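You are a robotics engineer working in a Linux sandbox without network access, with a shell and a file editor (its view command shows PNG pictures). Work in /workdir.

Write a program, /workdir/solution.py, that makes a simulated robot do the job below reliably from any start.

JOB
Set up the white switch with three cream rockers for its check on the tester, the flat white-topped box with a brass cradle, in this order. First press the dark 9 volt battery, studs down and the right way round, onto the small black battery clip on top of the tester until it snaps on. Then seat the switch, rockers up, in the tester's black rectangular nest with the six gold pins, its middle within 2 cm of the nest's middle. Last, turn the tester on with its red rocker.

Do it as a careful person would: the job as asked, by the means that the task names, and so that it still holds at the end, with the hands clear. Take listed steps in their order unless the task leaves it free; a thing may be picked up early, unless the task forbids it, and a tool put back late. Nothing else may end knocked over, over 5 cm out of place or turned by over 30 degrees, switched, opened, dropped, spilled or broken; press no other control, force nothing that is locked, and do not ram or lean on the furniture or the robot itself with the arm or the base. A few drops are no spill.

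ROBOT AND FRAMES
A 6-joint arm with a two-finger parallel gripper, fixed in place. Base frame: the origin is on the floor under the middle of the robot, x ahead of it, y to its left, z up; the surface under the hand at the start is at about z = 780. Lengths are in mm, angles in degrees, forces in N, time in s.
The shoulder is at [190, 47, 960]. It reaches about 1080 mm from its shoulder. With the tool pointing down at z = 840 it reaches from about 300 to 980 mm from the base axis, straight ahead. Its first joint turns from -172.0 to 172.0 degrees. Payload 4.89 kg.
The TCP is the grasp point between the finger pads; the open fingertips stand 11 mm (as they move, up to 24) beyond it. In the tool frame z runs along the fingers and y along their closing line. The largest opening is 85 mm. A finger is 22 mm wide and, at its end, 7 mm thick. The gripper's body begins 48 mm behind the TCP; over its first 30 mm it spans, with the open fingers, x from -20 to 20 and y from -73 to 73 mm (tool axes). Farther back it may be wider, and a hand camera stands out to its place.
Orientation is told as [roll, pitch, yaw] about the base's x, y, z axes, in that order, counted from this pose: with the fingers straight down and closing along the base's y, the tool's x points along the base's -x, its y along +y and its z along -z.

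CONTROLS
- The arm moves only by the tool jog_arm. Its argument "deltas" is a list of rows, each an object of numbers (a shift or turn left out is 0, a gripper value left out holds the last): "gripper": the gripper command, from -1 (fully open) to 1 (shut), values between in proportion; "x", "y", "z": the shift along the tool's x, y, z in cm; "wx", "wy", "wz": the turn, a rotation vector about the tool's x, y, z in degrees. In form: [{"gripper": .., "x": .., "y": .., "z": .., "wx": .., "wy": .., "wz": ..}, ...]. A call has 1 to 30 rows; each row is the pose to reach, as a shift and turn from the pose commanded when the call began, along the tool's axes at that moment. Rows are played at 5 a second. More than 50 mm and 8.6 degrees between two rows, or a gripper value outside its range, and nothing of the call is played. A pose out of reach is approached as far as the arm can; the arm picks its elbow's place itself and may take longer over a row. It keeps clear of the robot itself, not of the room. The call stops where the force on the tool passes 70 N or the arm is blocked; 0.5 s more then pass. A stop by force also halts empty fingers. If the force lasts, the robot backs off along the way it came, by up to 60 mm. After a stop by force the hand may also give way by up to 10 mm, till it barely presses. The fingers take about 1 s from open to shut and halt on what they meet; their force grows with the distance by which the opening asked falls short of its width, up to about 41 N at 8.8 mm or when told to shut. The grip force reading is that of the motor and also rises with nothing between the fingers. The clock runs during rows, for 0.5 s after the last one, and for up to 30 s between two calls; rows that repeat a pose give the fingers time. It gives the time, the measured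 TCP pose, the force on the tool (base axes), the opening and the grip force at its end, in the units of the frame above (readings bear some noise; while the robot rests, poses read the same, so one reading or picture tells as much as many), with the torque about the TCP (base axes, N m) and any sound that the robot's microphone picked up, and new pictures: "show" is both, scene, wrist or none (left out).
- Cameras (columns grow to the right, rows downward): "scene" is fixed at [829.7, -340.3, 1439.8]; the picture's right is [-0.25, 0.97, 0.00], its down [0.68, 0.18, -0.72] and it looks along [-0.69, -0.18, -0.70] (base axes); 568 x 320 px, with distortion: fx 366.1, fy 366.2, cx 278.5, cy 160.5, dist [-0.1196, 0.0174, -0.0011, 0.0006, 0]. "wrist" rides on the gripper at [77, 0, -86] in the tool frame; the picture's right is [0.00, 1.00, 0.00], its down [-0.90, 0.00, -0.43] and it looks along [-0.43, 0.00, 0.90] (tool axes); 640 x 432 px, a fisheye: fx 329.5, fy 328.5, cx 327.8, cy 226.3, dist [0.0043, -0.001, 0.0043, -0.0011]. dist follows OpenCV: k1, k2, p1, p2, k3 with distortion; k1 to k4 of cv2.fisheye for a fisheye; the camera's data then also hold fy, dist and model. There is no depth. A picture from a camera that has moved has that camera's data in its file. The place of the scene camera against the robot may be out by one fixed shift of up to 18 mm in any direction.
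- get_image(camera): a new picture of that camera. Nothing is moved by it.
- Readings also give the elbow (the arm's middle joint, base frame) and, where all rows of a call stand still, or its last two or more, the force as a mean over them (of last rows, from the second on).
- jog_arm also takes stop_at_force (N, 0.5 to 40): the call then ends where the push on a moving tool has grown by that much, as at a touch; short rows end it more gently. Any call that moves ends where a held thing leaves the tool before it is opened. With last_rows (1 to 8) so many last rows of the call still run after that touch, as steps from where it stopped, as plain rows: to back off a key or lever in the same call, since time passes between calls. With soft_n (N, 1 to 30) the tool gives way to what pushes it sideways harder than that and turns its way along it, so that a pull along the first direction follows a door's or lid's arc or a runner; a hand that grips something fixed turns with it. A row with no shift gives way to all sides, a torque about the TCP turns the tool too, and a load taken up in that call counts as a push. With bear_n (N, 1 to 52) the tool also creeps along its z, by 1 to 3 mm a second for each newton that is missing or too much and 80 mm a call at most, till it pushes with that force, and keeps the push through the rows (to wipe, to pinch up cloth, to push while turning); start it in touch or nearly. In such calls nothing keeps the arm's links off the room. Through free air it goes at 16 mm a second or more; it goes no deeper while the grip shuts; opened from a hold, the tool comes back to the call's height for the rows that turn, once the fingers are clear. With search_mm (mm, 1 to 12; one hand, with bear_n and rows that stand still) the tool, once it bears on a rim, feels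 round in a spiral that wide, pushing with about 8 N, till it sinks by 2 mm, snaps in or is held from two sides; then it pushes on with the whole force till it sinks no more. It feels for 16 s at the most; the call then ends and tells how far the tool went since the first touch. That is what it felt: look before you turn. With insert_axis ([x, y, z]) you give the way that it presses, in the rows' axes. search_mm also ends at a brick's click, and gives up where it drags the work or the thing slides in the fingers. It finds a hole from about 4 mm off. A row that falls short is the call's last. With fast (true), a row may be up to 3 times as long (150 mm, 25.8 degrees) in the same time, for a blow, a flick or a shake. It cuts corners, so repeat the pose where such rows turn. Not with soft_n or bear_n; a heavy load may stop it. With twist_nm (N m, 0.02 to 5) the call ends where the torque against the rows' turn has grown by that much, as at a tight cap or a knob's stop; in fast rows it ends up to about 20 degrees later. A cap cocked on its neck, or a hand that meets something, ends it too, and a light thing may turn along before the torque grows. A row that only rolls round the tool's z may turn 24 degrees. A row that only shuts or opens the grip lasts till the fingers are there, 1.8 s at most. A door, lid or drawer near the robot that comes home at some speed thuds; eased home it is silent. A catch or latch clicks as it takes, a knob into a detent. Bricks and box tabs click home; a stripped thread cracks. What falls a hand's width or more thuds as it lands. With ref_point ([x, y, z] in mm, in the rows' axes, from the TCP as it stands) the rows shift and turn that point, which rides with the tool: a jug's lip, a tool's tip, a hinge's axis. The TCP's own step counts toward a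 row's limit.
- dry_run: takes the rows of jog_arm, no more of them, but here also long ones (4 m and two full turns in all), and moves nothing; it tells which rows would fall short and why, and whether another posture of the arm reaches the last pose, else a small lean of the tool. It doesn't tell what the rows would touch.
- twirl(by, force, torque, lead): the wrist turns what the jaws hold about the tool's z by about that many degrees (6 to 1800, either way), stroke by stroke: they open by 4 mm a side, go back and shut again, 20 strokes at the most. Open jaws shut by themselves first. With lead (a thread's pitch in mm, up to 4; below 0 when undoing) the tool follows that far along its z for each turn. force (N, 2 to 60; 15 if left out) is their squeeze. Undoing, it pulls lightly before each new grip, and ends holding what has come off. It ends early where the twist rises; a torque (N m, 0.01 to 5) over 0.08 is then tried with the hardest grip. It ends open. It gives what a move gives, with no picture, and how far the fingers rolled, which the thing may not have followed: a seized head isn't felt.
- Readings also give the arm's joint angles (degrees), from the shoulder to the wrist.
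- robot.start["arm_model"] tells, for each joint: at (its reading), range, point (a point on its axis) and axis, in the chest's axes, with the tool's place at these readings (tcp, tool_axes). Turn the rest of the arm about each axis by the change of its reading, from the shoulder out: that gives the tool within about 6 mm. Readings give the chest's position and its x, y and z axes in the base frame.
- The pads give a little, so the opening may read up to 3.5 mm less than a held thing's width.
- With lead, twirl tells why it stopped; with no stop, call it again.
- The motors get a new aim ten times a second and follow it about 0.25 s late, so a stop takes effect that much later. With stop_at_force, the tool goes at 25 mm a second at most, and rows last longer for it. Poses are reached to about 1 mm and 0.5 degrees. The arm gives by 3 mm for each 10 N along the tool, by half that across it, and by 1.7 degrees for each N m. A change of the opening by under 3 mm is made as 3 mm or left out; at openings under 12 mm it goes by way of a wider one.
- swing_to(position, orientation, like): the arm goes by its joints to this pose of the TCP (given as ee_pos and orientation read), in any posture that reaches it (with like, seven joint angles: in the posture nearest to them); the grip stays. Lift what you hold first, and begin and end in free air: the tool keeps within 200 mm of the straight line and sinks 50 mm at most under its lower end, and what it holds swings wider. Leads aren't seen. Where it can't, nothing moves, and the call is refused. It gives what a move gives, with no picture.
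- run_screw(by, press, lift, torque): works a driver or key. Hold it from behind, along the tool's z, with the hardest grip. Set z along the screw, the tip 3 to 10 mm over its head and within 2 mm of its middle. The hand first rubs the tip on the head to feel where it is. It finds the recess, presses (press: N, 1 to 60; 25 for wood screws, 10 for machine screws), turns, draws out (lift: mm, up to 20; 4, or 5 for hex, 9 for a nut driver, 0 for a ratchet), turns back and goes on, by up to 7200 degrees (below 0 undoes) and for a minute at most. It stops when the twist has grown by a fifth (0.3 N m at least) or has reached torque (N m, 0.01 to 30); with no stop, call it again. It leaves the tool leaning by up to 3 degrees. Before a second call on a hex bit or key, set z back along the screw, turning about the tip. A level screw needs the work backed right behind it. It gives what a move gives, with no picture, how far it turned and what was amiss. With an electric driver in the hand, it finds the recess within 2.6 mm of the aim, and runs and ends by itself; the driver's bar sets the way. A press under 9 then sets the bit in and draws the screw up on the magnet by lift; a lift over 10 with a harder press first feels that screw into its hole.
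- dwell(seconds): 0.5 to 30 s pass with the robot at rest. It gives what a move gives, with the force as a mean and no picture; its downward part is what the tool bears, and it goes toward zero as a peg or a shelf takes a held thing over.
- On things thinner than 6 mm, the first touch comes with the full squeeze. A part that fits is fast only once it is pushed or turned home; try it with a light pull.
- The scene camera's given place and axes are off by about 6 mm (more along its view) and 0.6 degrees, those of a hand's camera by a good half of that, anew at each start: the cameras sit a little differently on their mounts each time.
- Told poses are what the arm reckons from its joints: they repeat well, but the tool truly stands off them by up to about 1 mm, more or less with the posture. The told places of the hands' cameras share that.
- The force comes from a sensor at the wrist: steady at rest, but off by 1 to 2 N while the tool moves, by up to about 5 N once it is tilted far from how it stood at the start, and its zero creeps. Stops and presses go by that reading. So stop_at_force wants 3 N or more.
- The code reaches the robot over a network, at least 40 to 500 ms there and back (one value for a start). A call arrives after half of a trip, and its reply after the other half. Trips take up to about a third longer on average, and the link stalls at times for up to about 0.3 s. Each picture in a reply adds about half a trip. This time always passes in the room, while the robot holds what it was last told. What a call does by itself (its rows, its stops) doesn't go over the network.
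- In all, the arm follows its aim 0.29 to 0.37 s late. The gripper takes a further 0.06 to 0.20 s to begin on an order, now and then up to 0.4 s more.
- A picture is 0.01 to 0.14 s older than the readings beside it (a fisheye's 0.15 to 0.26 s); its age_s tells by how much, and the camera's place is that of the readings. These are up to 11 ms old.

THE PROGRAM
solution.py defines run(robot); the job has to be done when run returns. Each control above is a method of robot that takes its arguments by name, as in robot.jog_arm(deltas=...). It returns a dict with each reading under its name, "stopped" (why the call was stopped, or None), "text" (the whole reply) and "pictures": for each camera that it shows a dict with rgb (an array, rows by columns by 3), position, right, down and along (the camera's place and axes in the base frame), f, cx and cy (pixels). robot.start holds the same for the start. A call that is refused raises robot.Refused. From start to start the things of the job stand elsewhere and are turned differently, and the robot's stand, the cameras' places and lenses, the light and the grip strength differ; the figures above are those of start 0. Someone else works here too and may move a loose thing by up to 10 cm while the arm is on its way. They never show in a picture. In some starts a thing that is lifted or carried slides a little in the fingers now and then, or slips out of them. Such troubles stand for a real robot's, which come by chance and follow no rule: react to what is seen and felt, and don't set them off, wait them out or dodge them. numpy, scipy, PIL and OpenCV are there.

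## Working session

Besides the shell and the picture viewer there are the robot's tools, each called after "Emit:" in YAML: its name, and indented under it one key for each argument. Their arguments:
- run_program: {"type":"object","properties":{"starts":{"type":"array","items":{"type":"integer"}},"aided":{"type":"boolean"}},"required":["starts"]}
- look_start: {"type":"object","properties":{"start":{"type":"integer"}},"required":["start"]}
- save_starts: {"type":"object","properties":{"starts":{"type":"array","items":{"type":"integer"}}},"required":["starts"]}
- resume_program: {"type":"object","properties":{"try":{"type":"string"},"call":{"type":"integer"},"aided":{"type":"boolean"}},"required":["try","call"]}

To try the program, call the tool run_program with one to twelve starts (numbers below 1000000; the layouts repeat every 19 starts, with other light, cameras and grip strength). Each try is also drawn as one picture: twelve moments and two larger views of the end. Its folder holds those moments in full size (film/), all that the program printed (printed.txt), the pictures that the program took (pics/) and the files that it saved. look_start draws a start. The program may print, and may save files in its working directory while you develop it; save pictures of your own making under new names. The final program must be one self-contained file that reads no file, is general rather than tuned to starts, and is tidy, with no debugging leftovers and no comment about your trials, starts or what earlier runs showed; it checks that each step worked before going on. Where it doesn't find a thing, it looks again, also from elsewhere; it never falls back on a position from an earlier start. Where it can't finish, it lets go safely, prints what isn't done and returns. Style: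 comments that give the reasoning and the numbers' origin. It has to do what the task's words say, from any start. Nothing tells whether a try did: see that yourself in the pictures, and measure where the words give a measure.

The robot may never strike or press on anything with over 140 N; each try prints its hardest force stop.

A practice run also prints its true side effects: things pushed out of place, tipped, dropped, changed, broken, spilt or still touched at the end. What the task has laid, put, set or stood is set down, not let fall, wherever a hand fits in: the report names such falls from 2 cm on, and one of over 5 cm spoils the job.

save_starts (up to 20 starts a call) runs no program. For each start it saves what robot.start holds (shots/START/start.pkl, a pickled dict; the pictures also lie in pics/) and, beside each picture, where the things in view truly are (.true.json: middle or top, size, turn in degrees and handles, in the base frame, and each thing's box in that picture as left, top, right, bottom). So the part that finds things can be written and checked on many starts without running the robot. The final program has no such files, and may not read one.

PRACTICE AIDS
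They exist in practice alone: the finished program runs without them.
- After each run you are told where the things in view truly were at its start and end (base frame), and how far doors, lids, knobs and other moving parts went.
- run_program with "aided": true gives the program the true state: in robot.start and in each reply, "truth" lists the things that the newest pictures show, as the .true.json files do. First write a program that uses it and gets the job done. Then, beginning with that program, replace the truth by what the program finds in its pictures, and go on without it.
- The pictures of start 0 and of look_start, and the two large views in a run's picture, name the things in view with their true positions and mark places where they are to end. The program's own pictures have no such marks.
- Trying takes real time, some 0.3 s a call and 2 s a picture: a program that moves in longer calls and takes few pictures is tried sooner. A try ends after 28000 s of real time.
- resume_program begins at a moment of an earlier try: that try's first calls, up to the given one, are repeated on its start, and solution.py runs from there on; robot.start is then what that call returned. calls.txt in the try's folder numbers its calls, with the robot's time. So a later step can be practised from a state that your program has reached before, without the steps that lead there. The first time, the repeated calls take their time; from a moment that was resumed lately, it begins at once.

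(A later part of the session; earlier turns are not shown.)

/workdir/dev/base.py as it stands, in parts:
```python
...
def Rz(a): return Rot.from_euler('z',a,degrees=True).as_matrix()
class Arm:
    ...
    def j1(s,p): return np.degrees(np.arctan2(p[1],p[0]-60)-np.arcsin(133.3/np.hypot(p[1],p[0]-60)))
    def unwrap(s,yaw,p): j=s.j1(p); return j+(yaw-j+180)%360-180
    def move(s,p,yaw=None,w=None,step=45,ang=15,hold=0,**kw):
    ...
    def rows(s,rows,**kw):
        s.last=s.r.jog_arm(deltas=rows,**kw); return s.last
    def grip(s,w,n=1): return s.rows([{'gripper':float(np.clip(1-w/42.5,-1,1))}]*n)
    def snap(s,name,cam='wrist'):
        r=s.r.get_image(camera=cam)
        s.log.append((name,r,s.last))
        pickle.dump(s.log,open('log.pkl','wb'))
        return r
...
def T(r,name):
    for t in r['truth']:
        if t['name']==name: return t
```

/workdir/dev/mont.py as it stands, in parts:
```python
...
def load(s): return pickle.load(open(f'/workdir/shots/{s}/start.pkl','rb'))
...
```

View /workdir/dev/a.png

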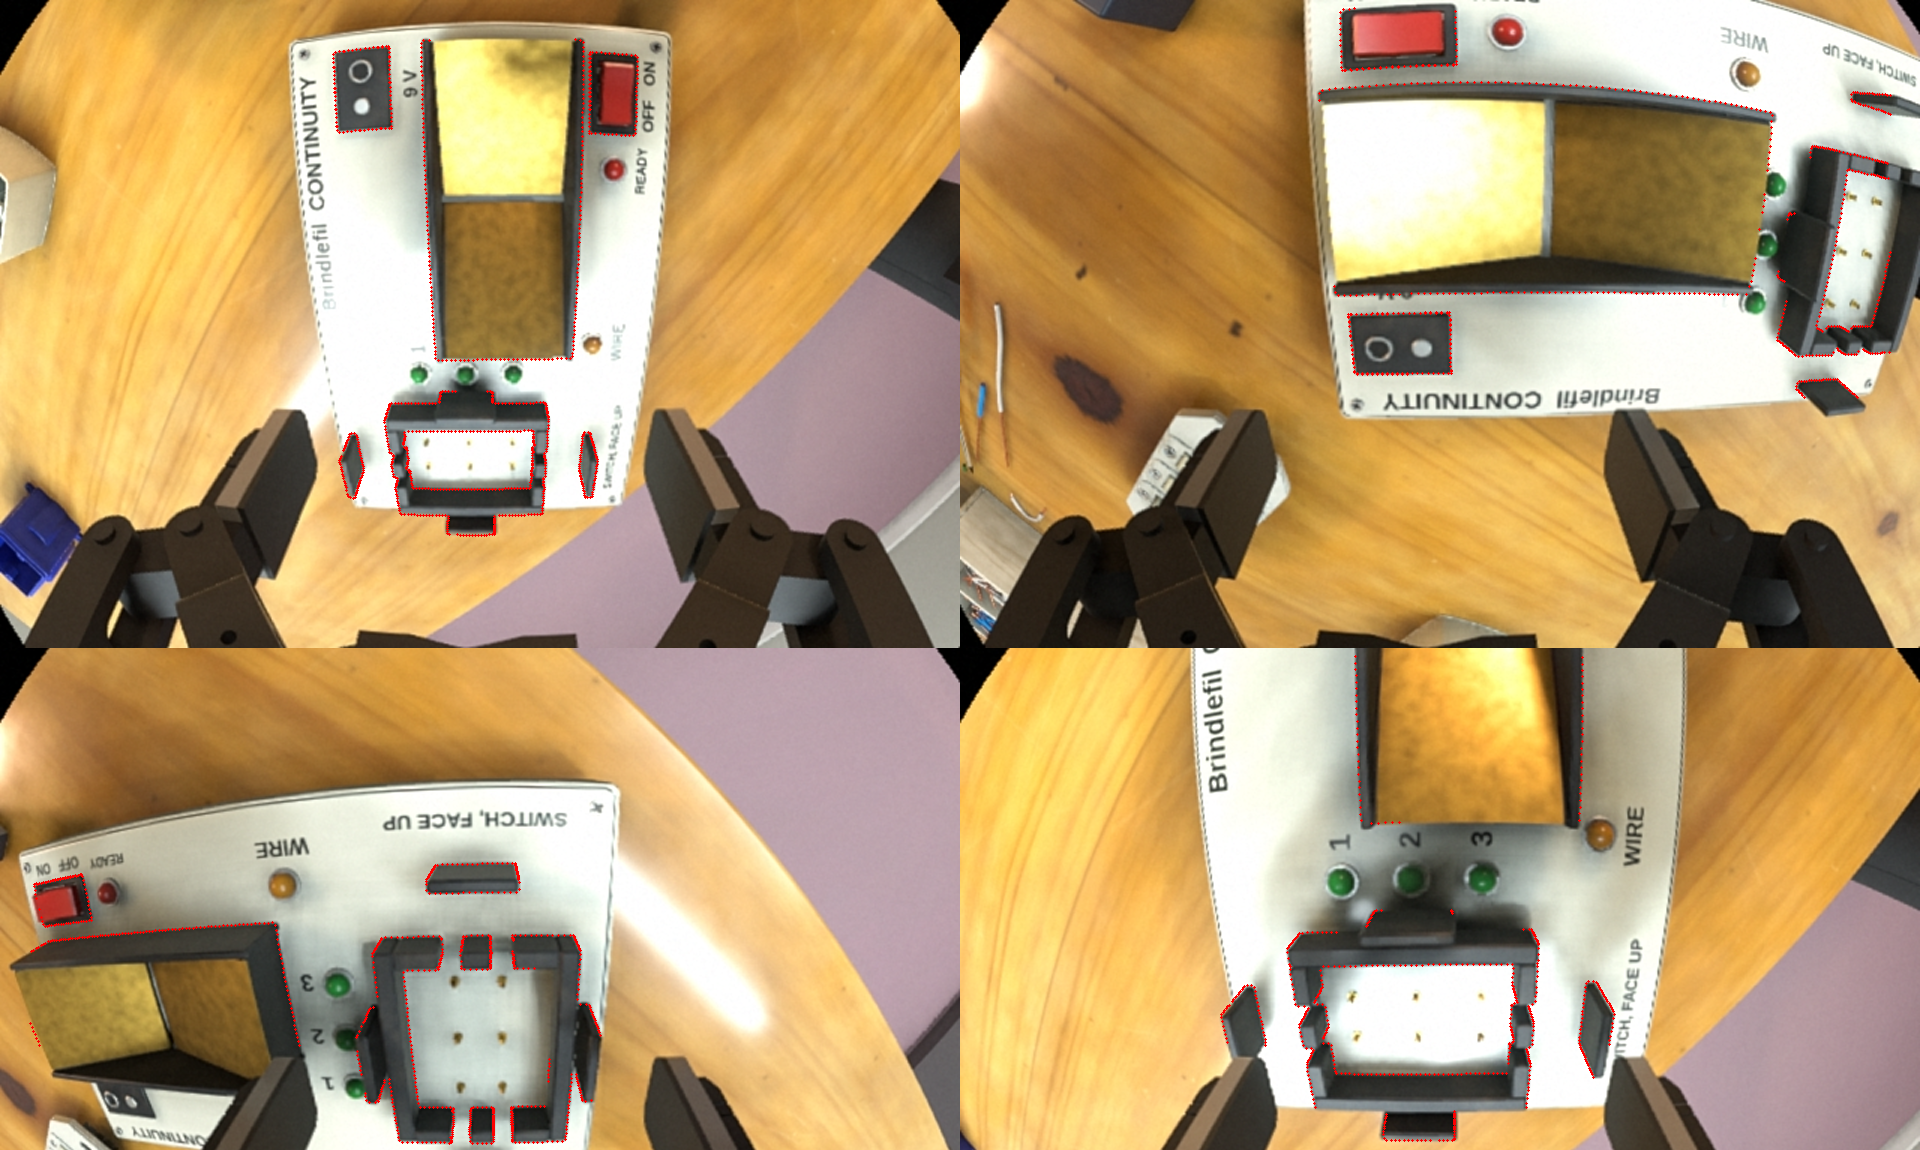

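```bash
cd /workdir; cat dev/base.py > solution.py; cat >> solution.py <<'E'
def short(t): return t and (t.get('centre'),t.get('yaw'),t.get('tilt'),t.get('foot_top_z'))
def run(robot):
    a=Arm(robot); K={}
    def look(name,*names):
        r=a.snap(name)
        for t in r['truth']: K[t['name']]=t
        print(name,'t=%.1f'%a.last['clock'],a.last['ee_pos'],a.last['orientation'][2],'w',a.last['gripper_width'],a.last['finger_force'],[short(T(r,n)) for n in names])
    def ev(n):
        l=a.last
        if l['stopped'] or l.get('heard') or 'short' in l['text']: print('   ',n,l['clock'],l['ee_pos'],l['wrist_force'],'HEARD',l.get('heard'),'STOP',(l['stopped'] or '')[:90], 'SHORT' if 'short' in l['text'] else '')
    B,S,TE='9 volt battery','white triple switch','continuity tester'
    for t in robot.start['truth']: K[t['name']]=t
    print([short(K.get(n)) for n in (B,S,TE)])
    a.move([330,-560,1080],-45,hold=2); look('over',B,S,TE)
    c=np.array(K[TE]['centre']); ty=K[TE]['yaw']
    for yaw in (0,-90,-180):
        a.move(c+[0,0,130],yaw,hold=2); look('tester',TE)
    b=np.array(K[B]['centre']); a.move([b[0],b[1],900],0,hold=2); look('bat',B)
    b=np.array(K[B]['centre']); by=K[B]['yaw']; c=np.array(K[TE]['centre']); ty=K[TE]['yaw']; k=c+Rz(ty)@[87,41.6,0]
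    g=[x for x in (0,180) if abs(a.unwrap(by+x,b)-a.j1(b))<165 and abs(a.unwrap(ty+x,k)-a.j1(k))<165][0]
    a.move([b[0],b[1],870],by+g,w=45,hold=2); look('bat2',B)
    b=np.array(K[B]['centre'])
    a.move([b[0],b[1],827],by+g,step=20,hold=1); ev('down'); a.grip(0); look('gripped',B)
    a.move([b[0],b[1],895],by+g,step=20,hold=2); ev('lift'); look('lifted',B)
    a.move([k[0],k[1],895],ty+g,hold=2); ev('carry'); look('carried',B,TE)
    if a.last['gripper_width']>10:
        c=np.array(K[TE]['centre']); ty=K[TE]['yaw']; k=c+Rz(ty)@[87,41.6,0]
        d=np.array(K[B]['centre'])-a.p; d[2]=0; k=k-(d if np.linalg.norm(d)>1.5 else 0)
        a.move([k[0],k[1],880],ty+g,hold=2); look('above',B)
        a.move([k[0],k[1],855],ty+g,step=2,stop_at_force=3); ev('touch'); look('touch',B)
        for f in (5,8,11,14,17,20,24,28,32):
            a.rows([{}]*5,bear_n=f); print('    bear',f,a.last['ee_pos'],a.last['mean force'],a.last.get('heard'))
            if a.last.get('heard'): break
        look('pressed',B)
    a.grip(40); a.move(a.p*[1,1,0]+[0,0,930],hold=2); ev('rel'); look('released',B,TE)
    s=np.array(K[S]['centre']); a.move([s[0],s[1],930],-90,w=85,hold=2); look('sw',S)
    s=np.array(K[S]['centre']); sy=K[S]['yaw']; c=np.array(K[TE]['centre']); ty=K[TE]['yaw']; n=c+Rz(ty)@[-70,8,0]
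    gy=sy+90 if abs(a.unwrap(sy+90,s)-a.j1(s))<90 else sy-90
    ny=ty+90 if abs(a.unwrap(ty+90,n)-a.j1(n))<90 else ty-90
    p=s+Rz(gy)@[25,0,0]
    a.move([p[0],p[1],860],gy,w=78,hold=2); look('sw2',S)
    a.move([p[0],p[1],812],gy,step=15,hold=1); ev('down'); a.grip(0); look('gripped',S)
    a.move([p[0],p[1],900],gy,step=20,hold=2); ev('lift'); look('lifted',S)
    p=n+Rz(ny)@[25,0,0]
    a.move([p[0],p[1],900],ny,hold=2); ev('carry'); look('carried',S,TE)
    if a.last['gripper_width']>10:
        d=np.array(K[S]['centre'])-n; d[2]=0; p=p-(d if np.linalg.norm(d)>1.5 else 0)
        a.move([p[0],p[1],875],ny,hold=2); look('above',S)
        a.move([p[0],p[1],835],ny,step=2,stop_at_force=4); ev('touch'); look('touch',S)
        a.rows([{}]*5,bear_n=8); print('    bear',a.last['ee_pos'],a.last['mean force'],a.last.get('heard'))
    a.grip(70); ev('open'); a.move(a.p*[1,1,0]+[0,0,920],hold=2); ev('rel'); look('released',S,TE)
    c=np.array(K[TE]['centre']); ty=K[TE]['yaw']; p=c+Rz(ty)@[93.5,-49,0]
    ry=ty+90 if abs(a.unwrap(ty+90,p)-a.j1(p))<160 else ty-90
    a.move([p[0],p[1],920],ry,w=0); a.move([p[0],p[1],860],ry,hold=2); look('rocker')
    a.move([p[0],p[1],838],ry,step=1.5,stop_at_force=3); ev('touch')
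    for f in (3,5,8,12,16,20):
        if a.last.get('heard'): break
        a.rows([{}]*5,bear_n=f); print('    bear',f,a.last['ee_pos'],a.last['mean force'],a.last.get('heard'))
    a.move([p[0],p[1],920],ry,w=85,hold=2); look('end',B,S,TE); print(K['tester power switch']['now'])
E
```

```text
(no output)
```

Emit:
run_program:
  starts: [0,1,2]
  aided: true

```text
start 0: the program ran to its end; ended at 68 s after 49 calls; force stops 0; side effects: tester/cap tipped; picture: runs/005_start0/film.png
truly, at the start (base frame, mm): continuity tester middle [385.0, -480.0, 810.0], turned -140.0 degrees; white triple switch middle [322.0, -699.0, 792.0], turned 177.0 degrees; tester nest top [443.0, -440.0, 816.0], turned -140.0 degrees; tester power switch middle [290.0, -498.0, 819.0], turned to -7.0 degrees (shut -7.0, open 7.0); 9 volt battery middle [200.0, -530.0, 803.0], turned 180.0 degrees; white switch third rocker middle [323.0, -680.0, 804.0], turned to 7.0 degrees (shut -7.0, open 7.0); white switch second rocker middle [322.0, -699.0, 804.0], turned to 7.0 degrees (shut -7.0, open 7.0); white switch first rocker middle [321.0, -718.0, 804.0], turned to -7.0 degrees (shut -7.0, open 7.0)
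truly, at the end (base frame, mm): continuity tester middle [385.0, -480.0, 810.0], turned -140.0 degrees; white triple switch middle [443.0, -441.0, 828.0], turned -140.0 degrees; tester nest top [443.0, -440.0, 816.0], turned -140.0 degrees; tester power switch middle [290.0, -498.0, 819.0], turned to 7.0 degrees (shut -7.0, open 7.0); 9 volt battery middle [211.0, -559.0, 789.0], turned 178.0 degrees; white switch third rocker middle [431.0, -426.0, 840.0], turned to 7.0 degrees (shut -7.0, open 7.0); white switch second rocker middle [443.0, -441.0, 840.0], turned to 7.0 degrees (shut -7.0, open 7.0); white switch first rocker middle [456.0, -456.0, 840.0], turned to -7.0 degrees (shut -7.0, open 7.0); single-stripped white lead middle [187.0, -765.0, 782.0], turned 102.0 degrees; clear-handled screwdriver middle [145.0, -784.0, 788.0], turned -73.0 degrees; single-stripped blue lead middle [170.0, -812.0, 782.0], turned 89.0 degrees; cream surface socket middle [508.0, -749.0, 800.0], turned -174.0 degrees; half-stripped blue wire middle [139.0, -846.0, 782.0], turned 94.0 degrees; blue insulation offcut middle [2.0, -751.0, 782.0], turned 46.0 degrees; copper snippet middle [14.0, -772.0, 781.0], turned 41.0 degrees; short red wire middle [-66.0, -645.0, 782.0], turned 154.0 degrees
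truly, parts that move: tester power switch turns from -7 (shut) to 7 (open) degrees: -7 at the start, -7 to 7 on the way, 7 at the end; white switch third rocker turns from -7 (shut) to 7 (open) degrees: 7 at the start, 7 to 7 on the way, 7 at the end; white switch second rocker turns from -7 (shut) to 7 (open) degrees: 7 at the start, 7 to 7 on the way, 7 at the end; white switch first rocker turns from -7 (shut) to 7 (open) degrees: -7 at the start, -7 to -7 on the way, -7 at the end; live terminal screw turns from 0 (shut) to 540 (open) degrees: 0 at the start, 0 to 0 on the way, 0 at the end; neutral terminal screw turns from 0 (shut) to 540 (open) degrees: 0 at the start, 0 to 0 on the way, 0 at the end; pliers handle turns from 0 (shut) to 30 (open) degrees: 0 at the start, 0 to 0 on the way, 0 at the end; sprung contact pin slides from 0 (shut) to 2 (open) mm: -0 at the start, -0 to -0 on the way, -0 at the end
.2 w 85.2 0.1 [([200.0, -530.0, 803.0], 180.0, 0, [780.0, 827.0])]
bat2 t=25.4 [199.9, -530.1, 870.9] -180.0 w 45.2 0.0 [([200.0, -530.0, 803.0], 180.0, 0, [780.0, 827.0])]
gripped t=28.8 [199.8, -529.8, 827.2] -179.9 w 17.2 40.8 [([200.0, -530.0, 803.0], -180.0, 0, [780.0, 827.0])]
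    lift 30.4 [200.4, -529.5, 893.7] [0.2, 0.1, 0.0] HEARD None STOP stopped in row 5: the held thing left the tool; the commanded pose is now the measured one 
lifted t=30.4 [200.4, -529.5, 893.7] -179.9 w 0.0 30.3 [([210.0, -531.0, 804.0], 178.0, 5, [779.0, 828.0])]
carried t=32.7 [345.6, -567.4, 895.3] -140.2 w 0.0 32.7 [([211.0, -559.0, 789.0], 178.0, 90, [780.0, 797.0]), ([385.0, -480.0, 810.0], -140.0, 0, [780.0, 840.0])]
released t=35.7 [345.5, -567.1, 930.2] -140.2 w 40.0 0.1 [([211.0, -559.0, 789.0], 178.0, 90, [780.0, 797.0]), ([385.0, -480.0, 810.0], -140.0, 0, [780.0, 840.0])]
sw t=38.3 [321.7, -699.6, 929.2] -89.7 w 85.2 0.0 [([322.0, -699.0, 792.0], 177.0, 0, [780.0, 805.0])]
sw2 t=40.0 [320.3, -724.3, 860.1] -93.1 w 78.0 0.1 [([322.0, -699.0, 792.0], 177.0, 0, [780.0, 805.0])]
gripped t=44.5 [321.3, -724.0, 813.0] -93.1 w 58.0 39.6 [([323.0, -699.0, 792.0], 178.0, 0, [780.0, 805.0])]
lifted t=46.8 [320.4, -724.0, 899.8] -93.1 w 58.0 40.5 [([322.0, -699.0, 880.0], 178.0, 0, [867.0, 892.0])]
carried t=49.4 [459.1, -459.2, 900.1] -49.8 w 58.0 39.9 [([443.0, -440.0, 880.0], -139.0, 1, [867.0, 892.0]), ([385.0, -480.0, 810.0], -140.0, 0, [780.0, 840.0])]
above t=50.9 [459.9, -461.3, 874.9] -49.8 w 58.0 40.0 [([443.0, -442.0, 855.0], -139.0, 0, [842.0, 867.0])]
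    touch 54.9 [459.6, -460.6, 848.6] [0.3, 0.3, 0.7] HEARD None STOP stopped in row 16: the force on the tool changed by as much as was asked; the commanded po 
touch t=54.9 [459.6, -460.6, 848.6] -50.3 w 58.0 40.0 [([443.0, -441.0, 828.0], -140.0, 0, [816.0, 841.0])]
    bear [459.6, -460.6, 848.6] [-0.32, 1.43, 6.32] None
released t=59.9 [459.2, -459.5, 916.6] -50.3 w 70.7 0.0 [([443.0, -441.0, 828.0], -140.0, 0, [816.0, 841.0]), ([385.0, -480.0, 810.0], -140.0, 0, [780.0, 840.0])]
rocker t=63.3 [281.7, -503.0, 858.9] -49.6 w 0.0 33.3 []
    touch 66.5 [281.8, -502.8, 845.1] [0.7, 0.4, 0.7] HEARD click STOP stopped in row 13: the force on the tool changed by as much as was asked; the commanded po 
end t=68.0 [281.8, -501.9, 920.1] -50.2 w 85.2 0.0 [([211.0, -559.0, 789.0], 178.0, 90, [780.0, 797.0]), ([443.0, -441.0, 828.0], -140.0, 0, [816.0, 841.0]), ([385.0, -480.0, 810.0], -140.0, 0, [780.0, 840.0])]
7.0

start 1: the program ran to its end; ended at 106 s after 65 calls; force stops 0; side effects: none; picture: runs/005_start1/film.png
truly, at the start (base frame, mm): continuity tester middle [438.0, -589.0, 810.0], turned 66.0 degrees; white triple switch middle [396.0, -828.0, 792.0], turned 177.0 degrees; tester nest top [403.0, -650.0, 816.0], turned 66.0 degrees; tester power switch middle [515.0, -532.0, 819.0], turned to -7.0 degrees (shut -7.0, open 7.0)
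truly, at the end (base frame, mm): continuity tester middle [443.0, -590.0, 810.0], turned 64.0 degrees; white triple switch middle [405.0, -650.0, 828.0], turned -115.0 degrees; tester nest top [405.0, -650.0, 816.0], turned 64.0 degrees; tester power switch middle [523.0, -536.0, 819.0], turned to 7.0 degrees (shut -7.0, open 7.0); 9 volt battery middle [445.0, -494.0, 841.0], turned 64.0 degrees; white switch first rocker middle [422.0, -658.0, 840.0], turned to -7.0 degrees (shut -7.0, open 7.0); white switch second rocker middle [405.0, -650.0, 840.0], turned to 7.0 degrees (shut -7.0, open 7.0); white switch third rocker middle [387.0, -641.0, 840.0], turned to 7.0 degrees (shut -7.0, open 7.0); earth terminal screw middle [556.0, -778.0, 809.0], turned to 0.0 degrees (shut 0.0, open 540.0); live terminal screw middle [548.0, -790.0, 809.0], turned to 0.0 degrees (shut 0.0, open 540.0); neutral terminal screw middle [566.0, -788.0, 809.0], turned to 0.0 degrees (shut 0.0, open 540.0); cream surface socket middle [558.0, -799.0, 800.0], turned -174.0 degrees; lamp terminal screw middle [558.0, -813.0, 809.0], turned to 0.0 degrees (shut 0.0, open 540.0); feed terminal screw middle [569.0, -812.0, 809.0], turned to 0.0 degrees (shut 0.0, open 540.0); tall blue housing middle [885.0, -715.0, 812.0], turned 166.0 degrees; single-stripped white lead middle [237.0, -815.0, 782.0], turned 102.0 degrees
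truly, parts that move: tester power switch turns from -7 (shut) to 7 (open) degrees: -7 at the start, -7 to 7 on the way, 7 at the end; white switch third rocker turns from -7 (shut) to 7 (open) degrees: 7 at the start, 7 to 7 on the way, 7 at the end; white switch second rocker turns from -7 (shut) to 7 (open) degrees: 7 at the start, 7 to 7 on the way, 7 at the end; white switch first rocker turns from -7 (shut) to 7 (open) degrees: -7 at the start, -7 to -7 on the way, -7 at the end; earth terminal screw turns from 0 (shut) to 540 (open) degrees: 0 at the start, 0 to 0 on the way, 0 at the end; neutral terminal screw turns from 0 (shut) to 540 (open) degrees: 0 at the start, 0 to 0 on the way, 0 at the end; feed terminal screw turns from 0 (shut) to 540 (open) degrees: 0 at the start, 0 to 0 on the way, 0 at the end; sprung contact pin slides from 0 (shut) to 2 (open) mm: -0 at the start, -0 to -0 on the way, -0 at the end
   bear 5 [435.4, -492.9, 866.4] [0.04, -0.11, 4.35] None
    bear 8 [435.6, -493.4, 866.4] [0.17, 0.11, 6.93] None
    bear 11 [435.5, -493.1, 866.4] [0.55, -0.59, 9.5] None
    bear 14 [435.5, -493.4, 866.3] [0.46, 0.17, 13.05] None
    bear 17 [435.6, -493.4, 866.0] [0.31, -0.34, 15.43] None
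    bear 20 [435.6, -493.6, 864.0] [-0.58, 0.02, 17.55] None
    bear 24 [435.8, -493.3, 858.5] [-0.58, -0.13, 17.71] None
    bear 28 [435.6, -493.8, 848.1] [-1.11, 0.42, 17.6] None
    bear 32 [435.2, -493.4, 842.0] [-2.92, 2.11, 24.8] snap
pressed t=61.2 [435.2, -493.4, 842.0] 66.4 w 17.1 21.5 [([436.0, -493.0, 841.0], 66.0, 0, [818.0, 865.0])]
released t=65.2 [435.8, -493.0, 915.6] 66.4 w 39.9 0.0 [([445.0, -494.0, 841.0], 64.0, 0, [818.0, 865.0]), ([443.0, -590.0, 810.0], 64.0, 0, [780.0, 840.0])]
sw t=70.6 [394.3, -827.4, 930.7] -90.2 w 85.1 0.0 [([396.0, -828.0, 792.0], 177.0, 0, [780.0, 805.0])]
sw2 t=72.5 [394.2, -852.6, 860.4] -92.9 w 78.3 0.1 [([396.0, -828.0, 792.0], 177.0, 0, [780.0, 805.0])]
gripped t=76.7 [394.8, -853.2, 811.7] -92.9 w 58.1 21.1 [([396.0, -828.0, 792.0], 178.0, 0, [780.0, 805.0])]
    lift 78.3 [394.4, -852.2, 855.6] [0.3, -0.2, -0.9] HEARD None STOP  SHORT
lifted t=78.3 [394.4, -852.2, 855.6] -92.9 w 58.1 22.6 [([395.0, -827.0, 836.0], 178.0, 0, [824.0, 849.0])]
carried t=81.5 [427.9, -660.8, 900.4] -26.4 w 58.1 21.8 [([405.0, -650.0, 881.0], -116.0, 1, [868.0, 894.0]), ([443.0, -590.0, 810.0], 64.0, 0, [780.0, 840.0])]
above t=83.1 [428.1, -660.5, 875.1] -25.9 w 58.1 21.4 [([405.0, -649.0, 856.0], -115.0, 0, [843.0, 868.0])]
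    touch 87.4 [427.3, -660.5, 847.9] [-0.3, -0.8, 0.8] HEARD None STOP stopped in row 17: the force on the tool changed by as much as was asked; the commanded po 
touch t=87.4 [427.3, -660.5, 847.9] -25.9 w 58.1 21.9 [([405.0, -649.0, 828.0], -115.0, 0, [816.0, 841.0])]
    bear [427.4, -660.5, 847.9] [-0.71, 1.08, 5.95] None
released t=92.7 [427.3, -660.5, 916.6] -25.9 w 69.9 0.1 [([405.0, -650.0, 828.0], -115.0, 0, [816.0, 841.0]), ([443.0, -590.0, 810.0], 64.0, 0, [780.0, 840.0])]
rocker t=100.6 [527.5, -527.1, 859.6] 154.2 w 0.0 16.9 []
    touch 104.2 [527.9, -527.1, 844.9] [1.2, -0.1, 0.5] HEARD click STOP stopped in row 13: the force on the tool changed by as much as was asked; the commanded po 
end t=105.7 [527.8, -527.5, 919.6] 154.0 w 83.2 0.0 [([445.0, -494.0, 841.0], 64.0, 0, [818.0, 865.0]), ([405.0, -650.0, 828.0], -115.0, 0, [816.0, 841.0]), ([443.0, -590.0, 810.0], 64.0, 0, [780.0, 840.0])]
7.0

start 2: the program ran to its end; ended at 97 s after 60 calls; force stops 0; side effects: none; picture: runs/005_start2/film.png
truly, at the start (base frame, mm): continuity tester middle [598.0, -529.0, 810.0], turned -24.0 degrees; white triple switch middle [333.0, -751.0, 792.0], turned 177.0 degrees; tester nest top [537.0, -493.0, 816.0], turned -24.0 degrees; tester power switch middle [655.0, -607.0, 819.0], turned to -7.0 degrees (shut -7.0, open 7.0); 9 volt battery middle [250.0, -480.0, 803.0], turned 180.0 degrees; white switch third rocker middle [334.0, -732.0, 804.0], turned to 7.0 degrees (shut -7.0, open 7.0); single-stripped white lead middle [237.0, -715.0, 782.0], turned 102.0 degrees; clear-handled screwdriver middle [195.0, -734.0, 788.0], turned -73.0 degrees; white switch second rocker middle [333.0, -751.0, 804.0], turned to 7.0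 degrees (shut -7.0, open 7.0); white switch first rocker middle [332.0, -770.0, 804.0], turned to -7.0 degrees (shut -7.0, open 7.0); single-stripped blue lead middle [220.0, -762.0, 782.0], turned 89.0 degrees; cream surface socket middle [558.0, -699.0, 800.0], turned -174.0 degrees; half-stripped blue wire middle [189.0, -796.0, 782.0], turned 94.0 degrees; hooked white wire middle [274.0, -811.0, 782.0], turned 29.0 degrees; blue insulation offcut middle [52.0, -701.0, 782.0], turned 46.0 degrees; copper snippet middle [64.0, -722.0, 781.0], turned 41.0 degrees
truly, at the end (base frame, mm): continuity tester middle [598.0, -529.0, 810.0], turned -24.0 degrees; white triple switch middle [536.0, -494.0, 828.0], turned 156.0 degrees; tester nest top [537.0, -493.0, 816.0], turned -24.0 degrees; tester power switch middle [655.0, -607.0, 819.0], turned to 7.0 degrees (shut -7.0, open 7.0); 9 volt battery middle [694.0, -528.0, 841.0], turned -24.0 degrees; neutral terminal screw middle [566.0, -688.0, 809.0], turned to 0.0 degrees (shut 0.0, open 540.0); earth terminal screw middle [556.0, -678.0, 809.0], turned to 0.0 degrees (shut 0.0, open 540.0); feed terminal screw middle [569.0, -712.0, 809.0], turned to 0.0 degrees (shut 0.0, open 540.0); live terminal screw middle [548.0, -690.0, 809.0], turned to 0.0 degrees (shut 0.0, open 540.0); lamp terminal screw middle [559.0, -713.0, 809.0], turned to 0.0 degrees (shut 0.0, open 540.0); white switch first rocker middle [528.0, -511.0, 840.0], turned to -7.0 degrees (shut -7.0, open 7.0); cream surface socket middle [558.0, -699.0, 800.0], turned -174.0 degrees; white switch second rocker middle [536.0, -494.0, 840.0], turned to 7.0 degrees (shut -7.0, open 7.0); white switch third rocker middle [544.0, -476.0, 840.0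], turned to 7.0 degrees (shut -7.0, open 7.0); tall blue housing middle [885.0, -615.0, 812.0], turned 166.0 degrees; white triple socket middle [598.0, -863.0, 800.0], turned 173.0 degrees
truly, parts that move: tester power switch turns from -7 (shut) to 7 (open) degrees: -7 at the start, -7 to 7 on the way, 7 at the end; white switch third rocker turns from -7 (shut) to 7 (open) degrees: 7 at the start, 7 to 7 on the way, 7 at the end; white switch second rocker turns from -7 (shut) to 7 (open) degrees: 7 at the start, 7 to 7 on the way, 7 at the end; white switch first rocker turns from -7 (shut) to 7 (open) degrees: -7 at the start, -7 to -7 on the way, -7 at the end; pliers handle turns from 0 (shut) to 30 (open) degrees: 0 at the start, 0 to 0 on the way, 0 at the end; sprung contact pin slides from 0 (shut) to 2 (open) mm: -0 at the start, -0 to -0 on the way, -0 at the end; earth terminal screw turns from 0 (shut) to 540 (open) degrees: 0 at the start, 0 to 0 on the way, 0 at the end; live terminal screw turns from 0 (shut) to 540 (open) degrees: 0 at the start, 0 to 0 on the way, 0 at the end
695.0, -527.0, 857.0], -24.0, 1, [833.0, 880.0])]
    touch 43.3 [694.5, -526.7, 866.0] [0.0, 0.5, 1.0] HEARD None STOP stopped in row 10: the force on the tool changed by as much as was asked; the commanded po 
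touch t=43.3 [694.5, -526.7, 866.0] -23.9 w 17.2 20.6 [([694.0, -527.0, 843.0], -24.0, 1, [819.0, 866.0])]
    bear 5 [694.6, -526.9, 865.8] [-0.12, 0.41, 4.11] None
    bear 8 [694.7, -527.2, 865.7] [-0.4, 0.64, 7.05] None
    bear 11 [694.5, -527.1, 865.7] [0.28, 0.12, 9.9] None
    bear 14 [694.5, -527.4, 865.5] [-0.27, 0.71, 12.66] None
    bear 17 [694.2, -527.1, 864.5] [-1.46, 1.99, 15.43] snap
pressed t=52.7 [694.2, -527.1, 864.5] -23.9 w 17.2 20.4 [([694.0, -528.0, 841.0], -24.0, 0, [818.0, 865.0])]
released t=56.5 [694.1, -527.0, 921.6] -23.9 w 40.4 0.0 [([694.0, -528.0, 841.0], -24.0, 0, [818.0, 865.0]), ([598.0, -529.0, 810.0], -24.0, 0, [780.0, 840.0])]
sw t=60.1 [333.3, -750.8, 929.8] -90.0 w 85.2 0.1 [([333.0, -751.0, 792.0], 177.0, 0, [780.0, 805.0])]
sw2 t=62.0 [332.1, -775.9, 859.7] -93.1 w 78.5 0.1 [([333.0, -751.0, 792.0], 177.0, 0, [780.0, 805.0])]
gripped t=66.4 [331.5, -776.3, 812.9] -93.1 w 58.0 20.3 [([333.0, -751.0, 792.0], 177.0, 0, [780.0, 805.0])]
lifted t=69.0 [331.5, -776.0, 899.8] -92.6 w 58.0 20.6 [([333.0, -751.0, 879.0], 177.0, 0, [867.0, 892.0])]
carried t=72.1 [529.0, -516.5, 901.4] -114.4 w 58.0 20.7 [([539.0, -493.0, 881.0], 155.0, 0, [868.0, 893.0]), ([598.0, -529.0, 810.0], -24.0, 0, [780.0, 840.0])]
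above t=73.8 [524.4, -516.5, 874.3] -113.9 w 58.0 20.1 [([535.0, -493.0, 854.0], 156.0, 0, [841.0, 866.0])]
    touch 77.6 [525.1, -516.1, 853.6] [0.3, -0.1, 0.8] HEARD None STOP stopped in row 13: the force on the tool changed by as much as was asked; the commanded po 
touch t=77.6 [525.1, -516.1, 853.6] -113.9 w 58.0 20.4 [([536.0, -493.0, 833.0], 156.0, 0, [820.0, 846.0])]
    bear [525.2, -516.2, 853.5] [-0.01, 1.12, 6.67] None
released t=83.3 [524.7, -515.8, 916.6] -113.9 w 70.0 0.1 [([536.0, -494.0, 828.0], 156.0, 0, [816.0, 841.0]), ([598.0, -529.0, 810.0], -24.0, 0, [780.0, 840.0])]
rocker t=91.4 [663.3, -612.1, 859.9] 65.8 w 0.0 15.2 []
    touch 95.3 [663.2, -612.2, 843.9] [0.2, 0.1, 1.6] HEARD click STOP stopped in row 14: the force on the tool changed by as much as was asked; the commanded po 
end t=96.9 [663.4, -610.7, 920.4] 65.7 w 84.8 0.1 [([694.0, -528.0, 841.0], -24.0, 0, [818.0, 865.0]), ([536.0, -494.0, 828.0], 156.0, 0, [816.0, 841.0]), ([598.0, -529.0, 810.0], -24.0, 0, [780.0, 840.0])]
7.0
```

```bash
cd /workdir; head -22 runs/005_start1/printed.txt | cut -c1-200; head -16 runs/005_start2/printed.txt | cut -c1-200; python3 - <<'E'
import pickle
for s in (1,):
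  L=pickle.load(open(f'runs/005_start{s}/log.pkl','rb'))
  for n,r,l in L:
    if 'short' in l['text']: print(n,l['text'])
E
```

```text
[None, ([396.0, -828.0, 792.0], 177.0, 0, [780.0, 805.0]), ([438.0, -589.0, 810.0], 66.0, 0, [780.0, 840.0])]
over t=2.9 [329.8, -560.0, 1080.2] -45.0 w 85.1 0.0 [([250.0, -580.0, 803.0], 180.0, 0, [780.0, 827.0]), ([396.0, -828.0, 792.0], 177.0, 0, [780.0, 805.0]), ([438.0, -589.0, 810.0], 66.0, 0, [780.0, 8
tester t=5.5 [437.9, -589.2, 940.1] 0.0 w 85.1 0.0 [([438.0, -589.0, 810.0], 66.0, 0, [780.0, 840.0])]
tester t=9.4 [438.0, -588.4, 939.6] -90.0 w 85.1 0.1 [([438.0, -589.0, 810.0], 66.0, 0, [780.0, 840.0])]
tester t=13.1 [438.3, -589.0, 940.2] 179.9 w 85.1 0.1 [([438.0, -589.0, 810.0], 66.0, 0, [780.0, 840.0])]
bat t=19.9 [250.1, -579.4, 900.3] 0.2 w 85.1 0.0 [([250.0, -580.0, 803.0], 180.0, 0, [780.0, 827.0])]
bat2 t=26.7 [250.2, -580.3, 870.2] -179.9 w 45.2 0.1 [([250.0, -580.0, 803.0], 180.0, 0, [780.0, 827.0])]
gripped t=30.1 [250.2, -580.2, 827.0] -179.8 w 17.1 21.7 [([250.0, -580.0, 803.0], -180.0, 0, [780.0, 827.0])]
lifted t=32.4 [249.6, -579.3, 894.7] 179.7 w 17.1 21.9 [([249.0, -579.0, 871.0], 180.0, 1, [848.0, 894.0])]
carried t=40.8 [434.5, -492.9, 895.5] 65.9 w 17.1 21.4 [([435.0, -493.0, 871.0], 66.0, 0, [848.0, 895.0]), ([438.0, -589.0, 810.0], 66.0, 0, [780.0, 840.0])]
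above t=42.4 [435.4, -492.5, 879.8] 65.9 w 17.1 21.9 [([436.0, -492.0, 856.0], 66.0, 0, [833.0, 879.0])]
    touch 45.1 [435.3, -492.6, 866.5] [0.5, -0.9, 0.6] HEARD None STOP stopped in row 9: the force on the tool changed by as much as was asked; the commanded pos 
touch t=45.1 [435.3, -492.6, 866.5] 65.9 w 17.1 21.6 [([436.0, -492.0, 843.0], 66.0, 0, [819.0, 866.0])]
    bear 5 [435.4, -492.9, 866.4] [0.04, -0.11, 4.35] None
    bear 8 [435.6, -493.4, 866.4] [0.17, 0.11, 6.93] None
    bear 11 [435.5, -493.1, 866.4] [0.55, -0.59, 9.5] None
    bear 14 [435.5, -493.4, 866.3] [0.46, 0.17, 13.05] None
    bear 17 [435.6, -493.4, 866.0] [0.31, -0.34, 15.43] None
    bear 20 [435.6, -493.6, 864.0] [-0.58, 0.02, 17.55] None
    bear 24 [435.8, -493.3, 858.5] [-0.58, -0.13, 17.71] None
    bear 28 [435.6, -493.8, 848.1] [-1.11, 0.42, 17.6] None
    bear 32 [435.2, -493.4, 842.0] [-2.92, 2.11, 24.8] snap
[([250.0, -480.0, 803.0], 180.0, 0, [780.0, 827.0]), ([333.0, -751.0, 792.0], 177.0, 0, [780.0, 805.0]), ([598.0, -529.0, 810.0], -24.0, 0, [780.0, 840.0])]
over t=2.3 [330.2, -559.5, 1079.8] -45.0 w 85.2 0.1 [([250.0, -480.0, 803.0], 180.0, 0, [780.0, 827.0]), ([333.0, -751.0, 792.0], 177.0, 0, [780.0, 805.0]), ([598.0, -529.0, 810.0], -24.0, 0, [780.0, 
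tester t=5.3 [598.4, -529.6, 941.0] 0.1 w 85.2 0.0 [([598.0, -529.0, 810.0], -24.0, 0, [780.0, 840.0])]
tester t=9.3 [597.6, -529.4, 939.9] -90.1 w 85.2 0.1 [([598.0, -529.0, 810.0], -24.0, 0, [780.0, 840.0])]
tester t=13.2 [598.1, -528.8, 939.9] 179.9 w 85.2 0.0 [([598.0, -529.0, 810.0], -24.0, 0, [780.0, 840.0])]
bat t=20.1 [250.7, -479.6, 900.2] 0.0 w 85.2 0.1 [([250.0, -480.0, 803.0], 180.0, 0, [780.0, 827.0])]
bat2 t=27.1 [249.8, -480.0, 869.9] 179.9 w 45.1 0.1 [([250.0, -480.0, 803.0], 180.0, 0, [780.0, 827.0])]
gripped t=30.7 [249.9, -480.2, 826.9] 179.9 w 17.2 21.0 [([250.0, -481.0, 803.0], 180.0, 1, [780.0, 827.0])]
lifted t=33.0 [249.8, -480.0, 895.3] 179.9 w 17.2 20.6 [([250.0, -481.0, 872.0], 180.0, 1, [848.0, 895.0])]
carried t=38.6 [694.7, -523.6, 895.9] -23.9 w 17.2 20.8 [([695.0, -524.0, 873.0], -24.0, 1, [849.0, 896.0]), ([598.0, -529.0, 810.0], -24.0, 0, [780.0, 840.0])]
above t=40.3 [695.0, -526.8, 880.0] -23.9 w 17.2 20.4 [([695.0, -527.0, 857.0], -24.0, 1, [833.0, 880.0])]
    touch 43.3 [694.5, -526.7, 866.0] [0.0, 0.5, 1.0] HEARD None STOP stopped in row 10: the force on the tool changed by as much as was asked; the commanded po 
touch t=43.3 [694.5, -526.7, 866.0] -23.9 w 17.2 20.6 [([694.0, -527.0, 843.0], -24.0, 1, [819.0, 866.0])]
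    bear 5 [694.6, -526.9, 865.8] [-0.12, 0.41, 4.11] None
    bear 8 [694.7, -527.2, 865.7] [-0.4, 0.64, 7.05] None
    bear 11 [694.5, -527.1, 865.7] [0.28, 0.12, 9.9] None
lifted clock: 78.3
ee_pos: [394.4, -852.2, 855.6]
orientation: [-0.1, -0.1, -92.9]
wrist_force: [0.3, -0.2, -0.9]
torque: [0.01, 0.04, -0.03]
gripper_width: 58.1
finger_force: 22.6
joint angles: [-77.0, 79.7, 0.0, 1.3, 81.0, 90.2, 16.0]
elbow: [161.0, -406.0, 1036.0]
out of reach, approached as far as the arm can: row 3 (row 3: joint 3 at its end (1 is at the shoulder); short by 9.0 mm and 0.0 degrees)
joints allow a turn about the tool's z of: [150.0, -190.0]
chest position: [-0.0, -0.0, 959.9]
chest axes: [[1.0, 0.0, 0.0], [0.0, 1.0, 0.0], [0.0, 0.0, 1.0]]
```

View /workdir/runs/005_start0/film.png

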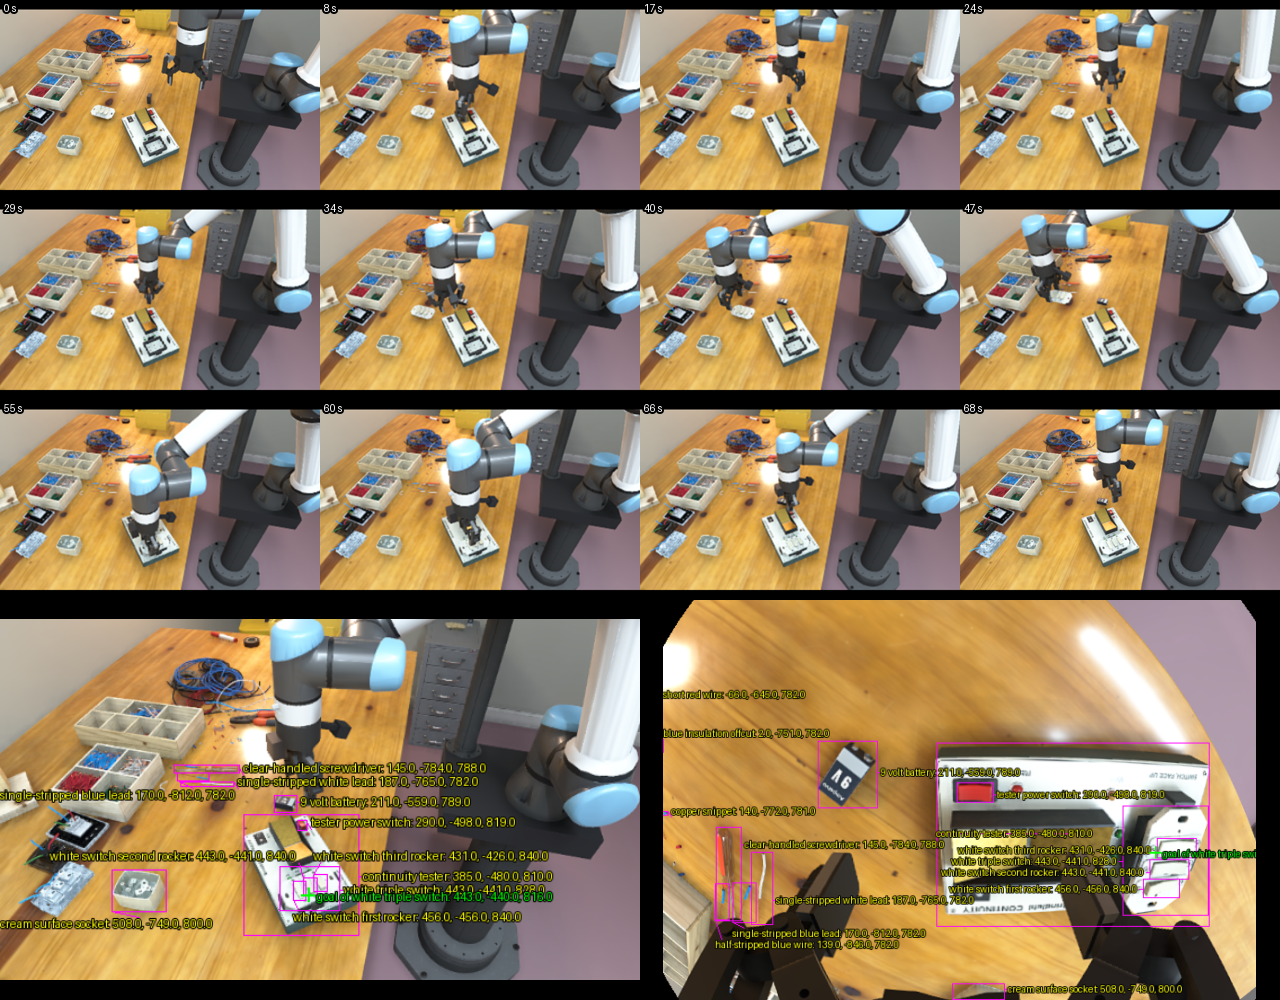

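```bash
cd /workdir; cp solution.py dev/aided1.py; cat dev/base.py > solution.py; cat >> solution.py <<'E'
def run(robot):
    a=Arm(robot); B='9 volt battery'
    out=open('map.txt','w')
    b=np.array(T(robot.start,B)['centre']); te=T(robot.start,'continuity tester'); c=np.array(te['centre']); ty=te['yaw']; k=c+Rz(ty)@[87,41.6,0]
    a.move([b[0],b[1],900],0,w=45); a.move([b[0],b[1],827],0,step=20,hold=1); a.grip(0); a.move([b[0],b[1],895],0,step=20)
    for yaw in (ty+180,ty):
        a.move([k[0],k[1],895],yaw)
        for dx,dy,dw in [(0,0,0)]+[(d,0,0) for d in (-4,-3,-2,-1,1,2,3,4)]+[(0,d,0) for d in (-4,-3,-2,-1,1,2,3,4)]+[(0,0,d) for d in (-10,-5,5,10)]+[(0,0,0)]:
            p=k+Rz(ty)@[dx,dy,0]
            a.move([p[0],p[1],872],yaw+dw,hold=1)
            p0=a.p
            a.move([p[0],p[1],860],yaw+dw,step=1.5,stop_at_force=3); a.rows([{}]*6,bear_n=6)
            r=robot.get_image(camera='wrist'); t=T(r,B)
            d=Rz(-ty)@(a.p-k); f=Rz(-ty)@a.last['mean force']
            print(yaw-ty,(dx,dy,dw),'pos',d[:2].round(1),'z %.1f'%(r['pictures']['wrist']['position'][2]-87.3),'F',f.round(1),t['yaw']-ty,t['tilt'],t['foot_top_z'],a.last.get('heard'),file=out,flush=True)
            a.move(a.p*[1,1,0]+[0,0,872])
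    a.move([b[0],b[1],895],0); a.move([b[0],b[1],820],0,step=4,stop_at_force=3); a.grip(45); a.move([b[0],b[1],900],0)
E
```

```text
(no output)
```

Emit:
run_program:
  starts: [2]
  aided: true

```text
start 2: the program ran to its end; ended at 333 s after 232 calls; force stops 0; side effects: tester/cap tipped; picture: runs/006_start2/film.png
truly, at the start (base frame, mm): continuity tester middle [598.0, -529.0, 810.0], turned -24.0 degrees; white triple switch middle [333.0, -751.0, 792.0], turned 177.0 degrees; tester nest top [537.0, -493.0, 816.0], turned -24.0 degrees; tester power switch middle [655.0, -607.0, 819.0], turned to -7.0 degrees (shut -7.0, open 7.0); 9 volt battery middle [250.0, -480.0, 803.0], turned 180.0 degrees; white switch third rocker middle [334.0, -732.0, 804.0], turned to 7.0 degrees (shut -7.0, open 7.0); single-stripped white lead middle [237.0, -715.0, 782.0], turned 102.0 degrees; clear-handled screwdriver middle [195.0, -734.0, 788.0], turned -73.0 degrees; white switch second rocker middle [333.0, -751.0, 804.0], turned to 7.0 degrees (shut -7.0, open 7.0); white switch first rocker middle [332.0, -770.0, 804.0], turned to -7.0 degrees (shut -7.0, open 7.0); single-stripped blue lead middle [220.0, -762.0, 782.0], turned 89.0 degrees; cream surface socket middle [558.0, -699.0, 800.0], turned -174.0 degrees; half-stripped blue wire middle [189.0, -796.0, 782.0], turned 94.0 degrees; hooked white wire middle [274.0, -811.0, 782.0], turned 29.0 degrees; blue insulation offcut middle [52.0, -701.0, 782.0], turned 46.0 degrees; copper snippet middle [64.0, -722.0, 781.0], turned 41.0 degrees
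truly, at the end (base frame, mm): continuity tester middle [575.0, -543.0, 810.0], turned -19.0 degrees; white triple switch middle [333.0, -751.0, 792.0], turned 177.0 degrees; tester nest top [511.0, -513.0, 816.0], turned -19.0 degrees; tester power switch middle [638.0, -616.0, 819.0], turned to -7.0 degrees (shut -7.0, open 7.0); 9 volt battery middle [246.0, -480.0, 793.0], turned 180.0 degrees; single-stripped white lead middle [237.0, -715.0, 782.0], turned 102.0 degrees; clear-handled screwdriver middle [195.0, -734.0, 788.0], turned -73.0 degrees; white switch third rocker middle [334.0, -732.0, 804.0], turned to 7.0 degrees (shut -7.0, open 7.0); single-stripped blue lead middle [220.0, -762.0, 782.0], turned 89.0 degrees; white switch second rocker middle [333.0, -751.0, 804.0], turned to 7.0 degrees (shut -7.0, open 7.0); short red wire middle [-16.0, -595.0, 782.0], turned 154.0 degrees; white switch first rocker middle [332.0, -770.0, 804.0], turned to -7.0 degrees (shut -7.0, open 7.0); blue insulation offcut middle [52.0, -701.0, 782.0], turned 46.0 degrees; copper snippet middle [64.0, -722.0, 781.0], turned 41.0 degrees; copper snippet middle [52.0, -708.0, 781.0], turned -146.0 degrees; half-stripped blue wire middle [189.0, -796.0, 782.0], turned 94.0 degrees
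truly, parts that move: tester power switch turns from -7 (shut) to 7 (open) degrees: -7 at the start, -7 to -7 on the way, -7 at the end; white switch third rocker turns from -7 (shut) to 7 (open) degrees: 7 at the start, 7 to 7 on the way, 7 at the end; white switch second rocker turns from -7 (shut) to 7 (open) degrees: 7 at the start, 7 to 7 on the way, 7 at the end; white switch first rocker turns from -7 (shut) to 7 (open) degrees: -7 at the start, -7 to -7 on the way, -7 at the end; sprung contact pin slides from 0 (shut) to 2 (open) mm: -0 at the start, -0 to -0 on the way, -0 at the end; earth terminal screw turns from 0 (shut) to 540 (open) degrees: 0 at the start, 0 to 0 on the way, 0 at the end; neutral terminal screw turns from 0 (shut) to 540 (open) degrees: 0 at the start, 0 to 0 on the way, 0 at the end; live terminal screw turns from 0 (shut) to 540 (open) degrees: 0 at the start, 0 to 0 on the way, 0 at the end
```

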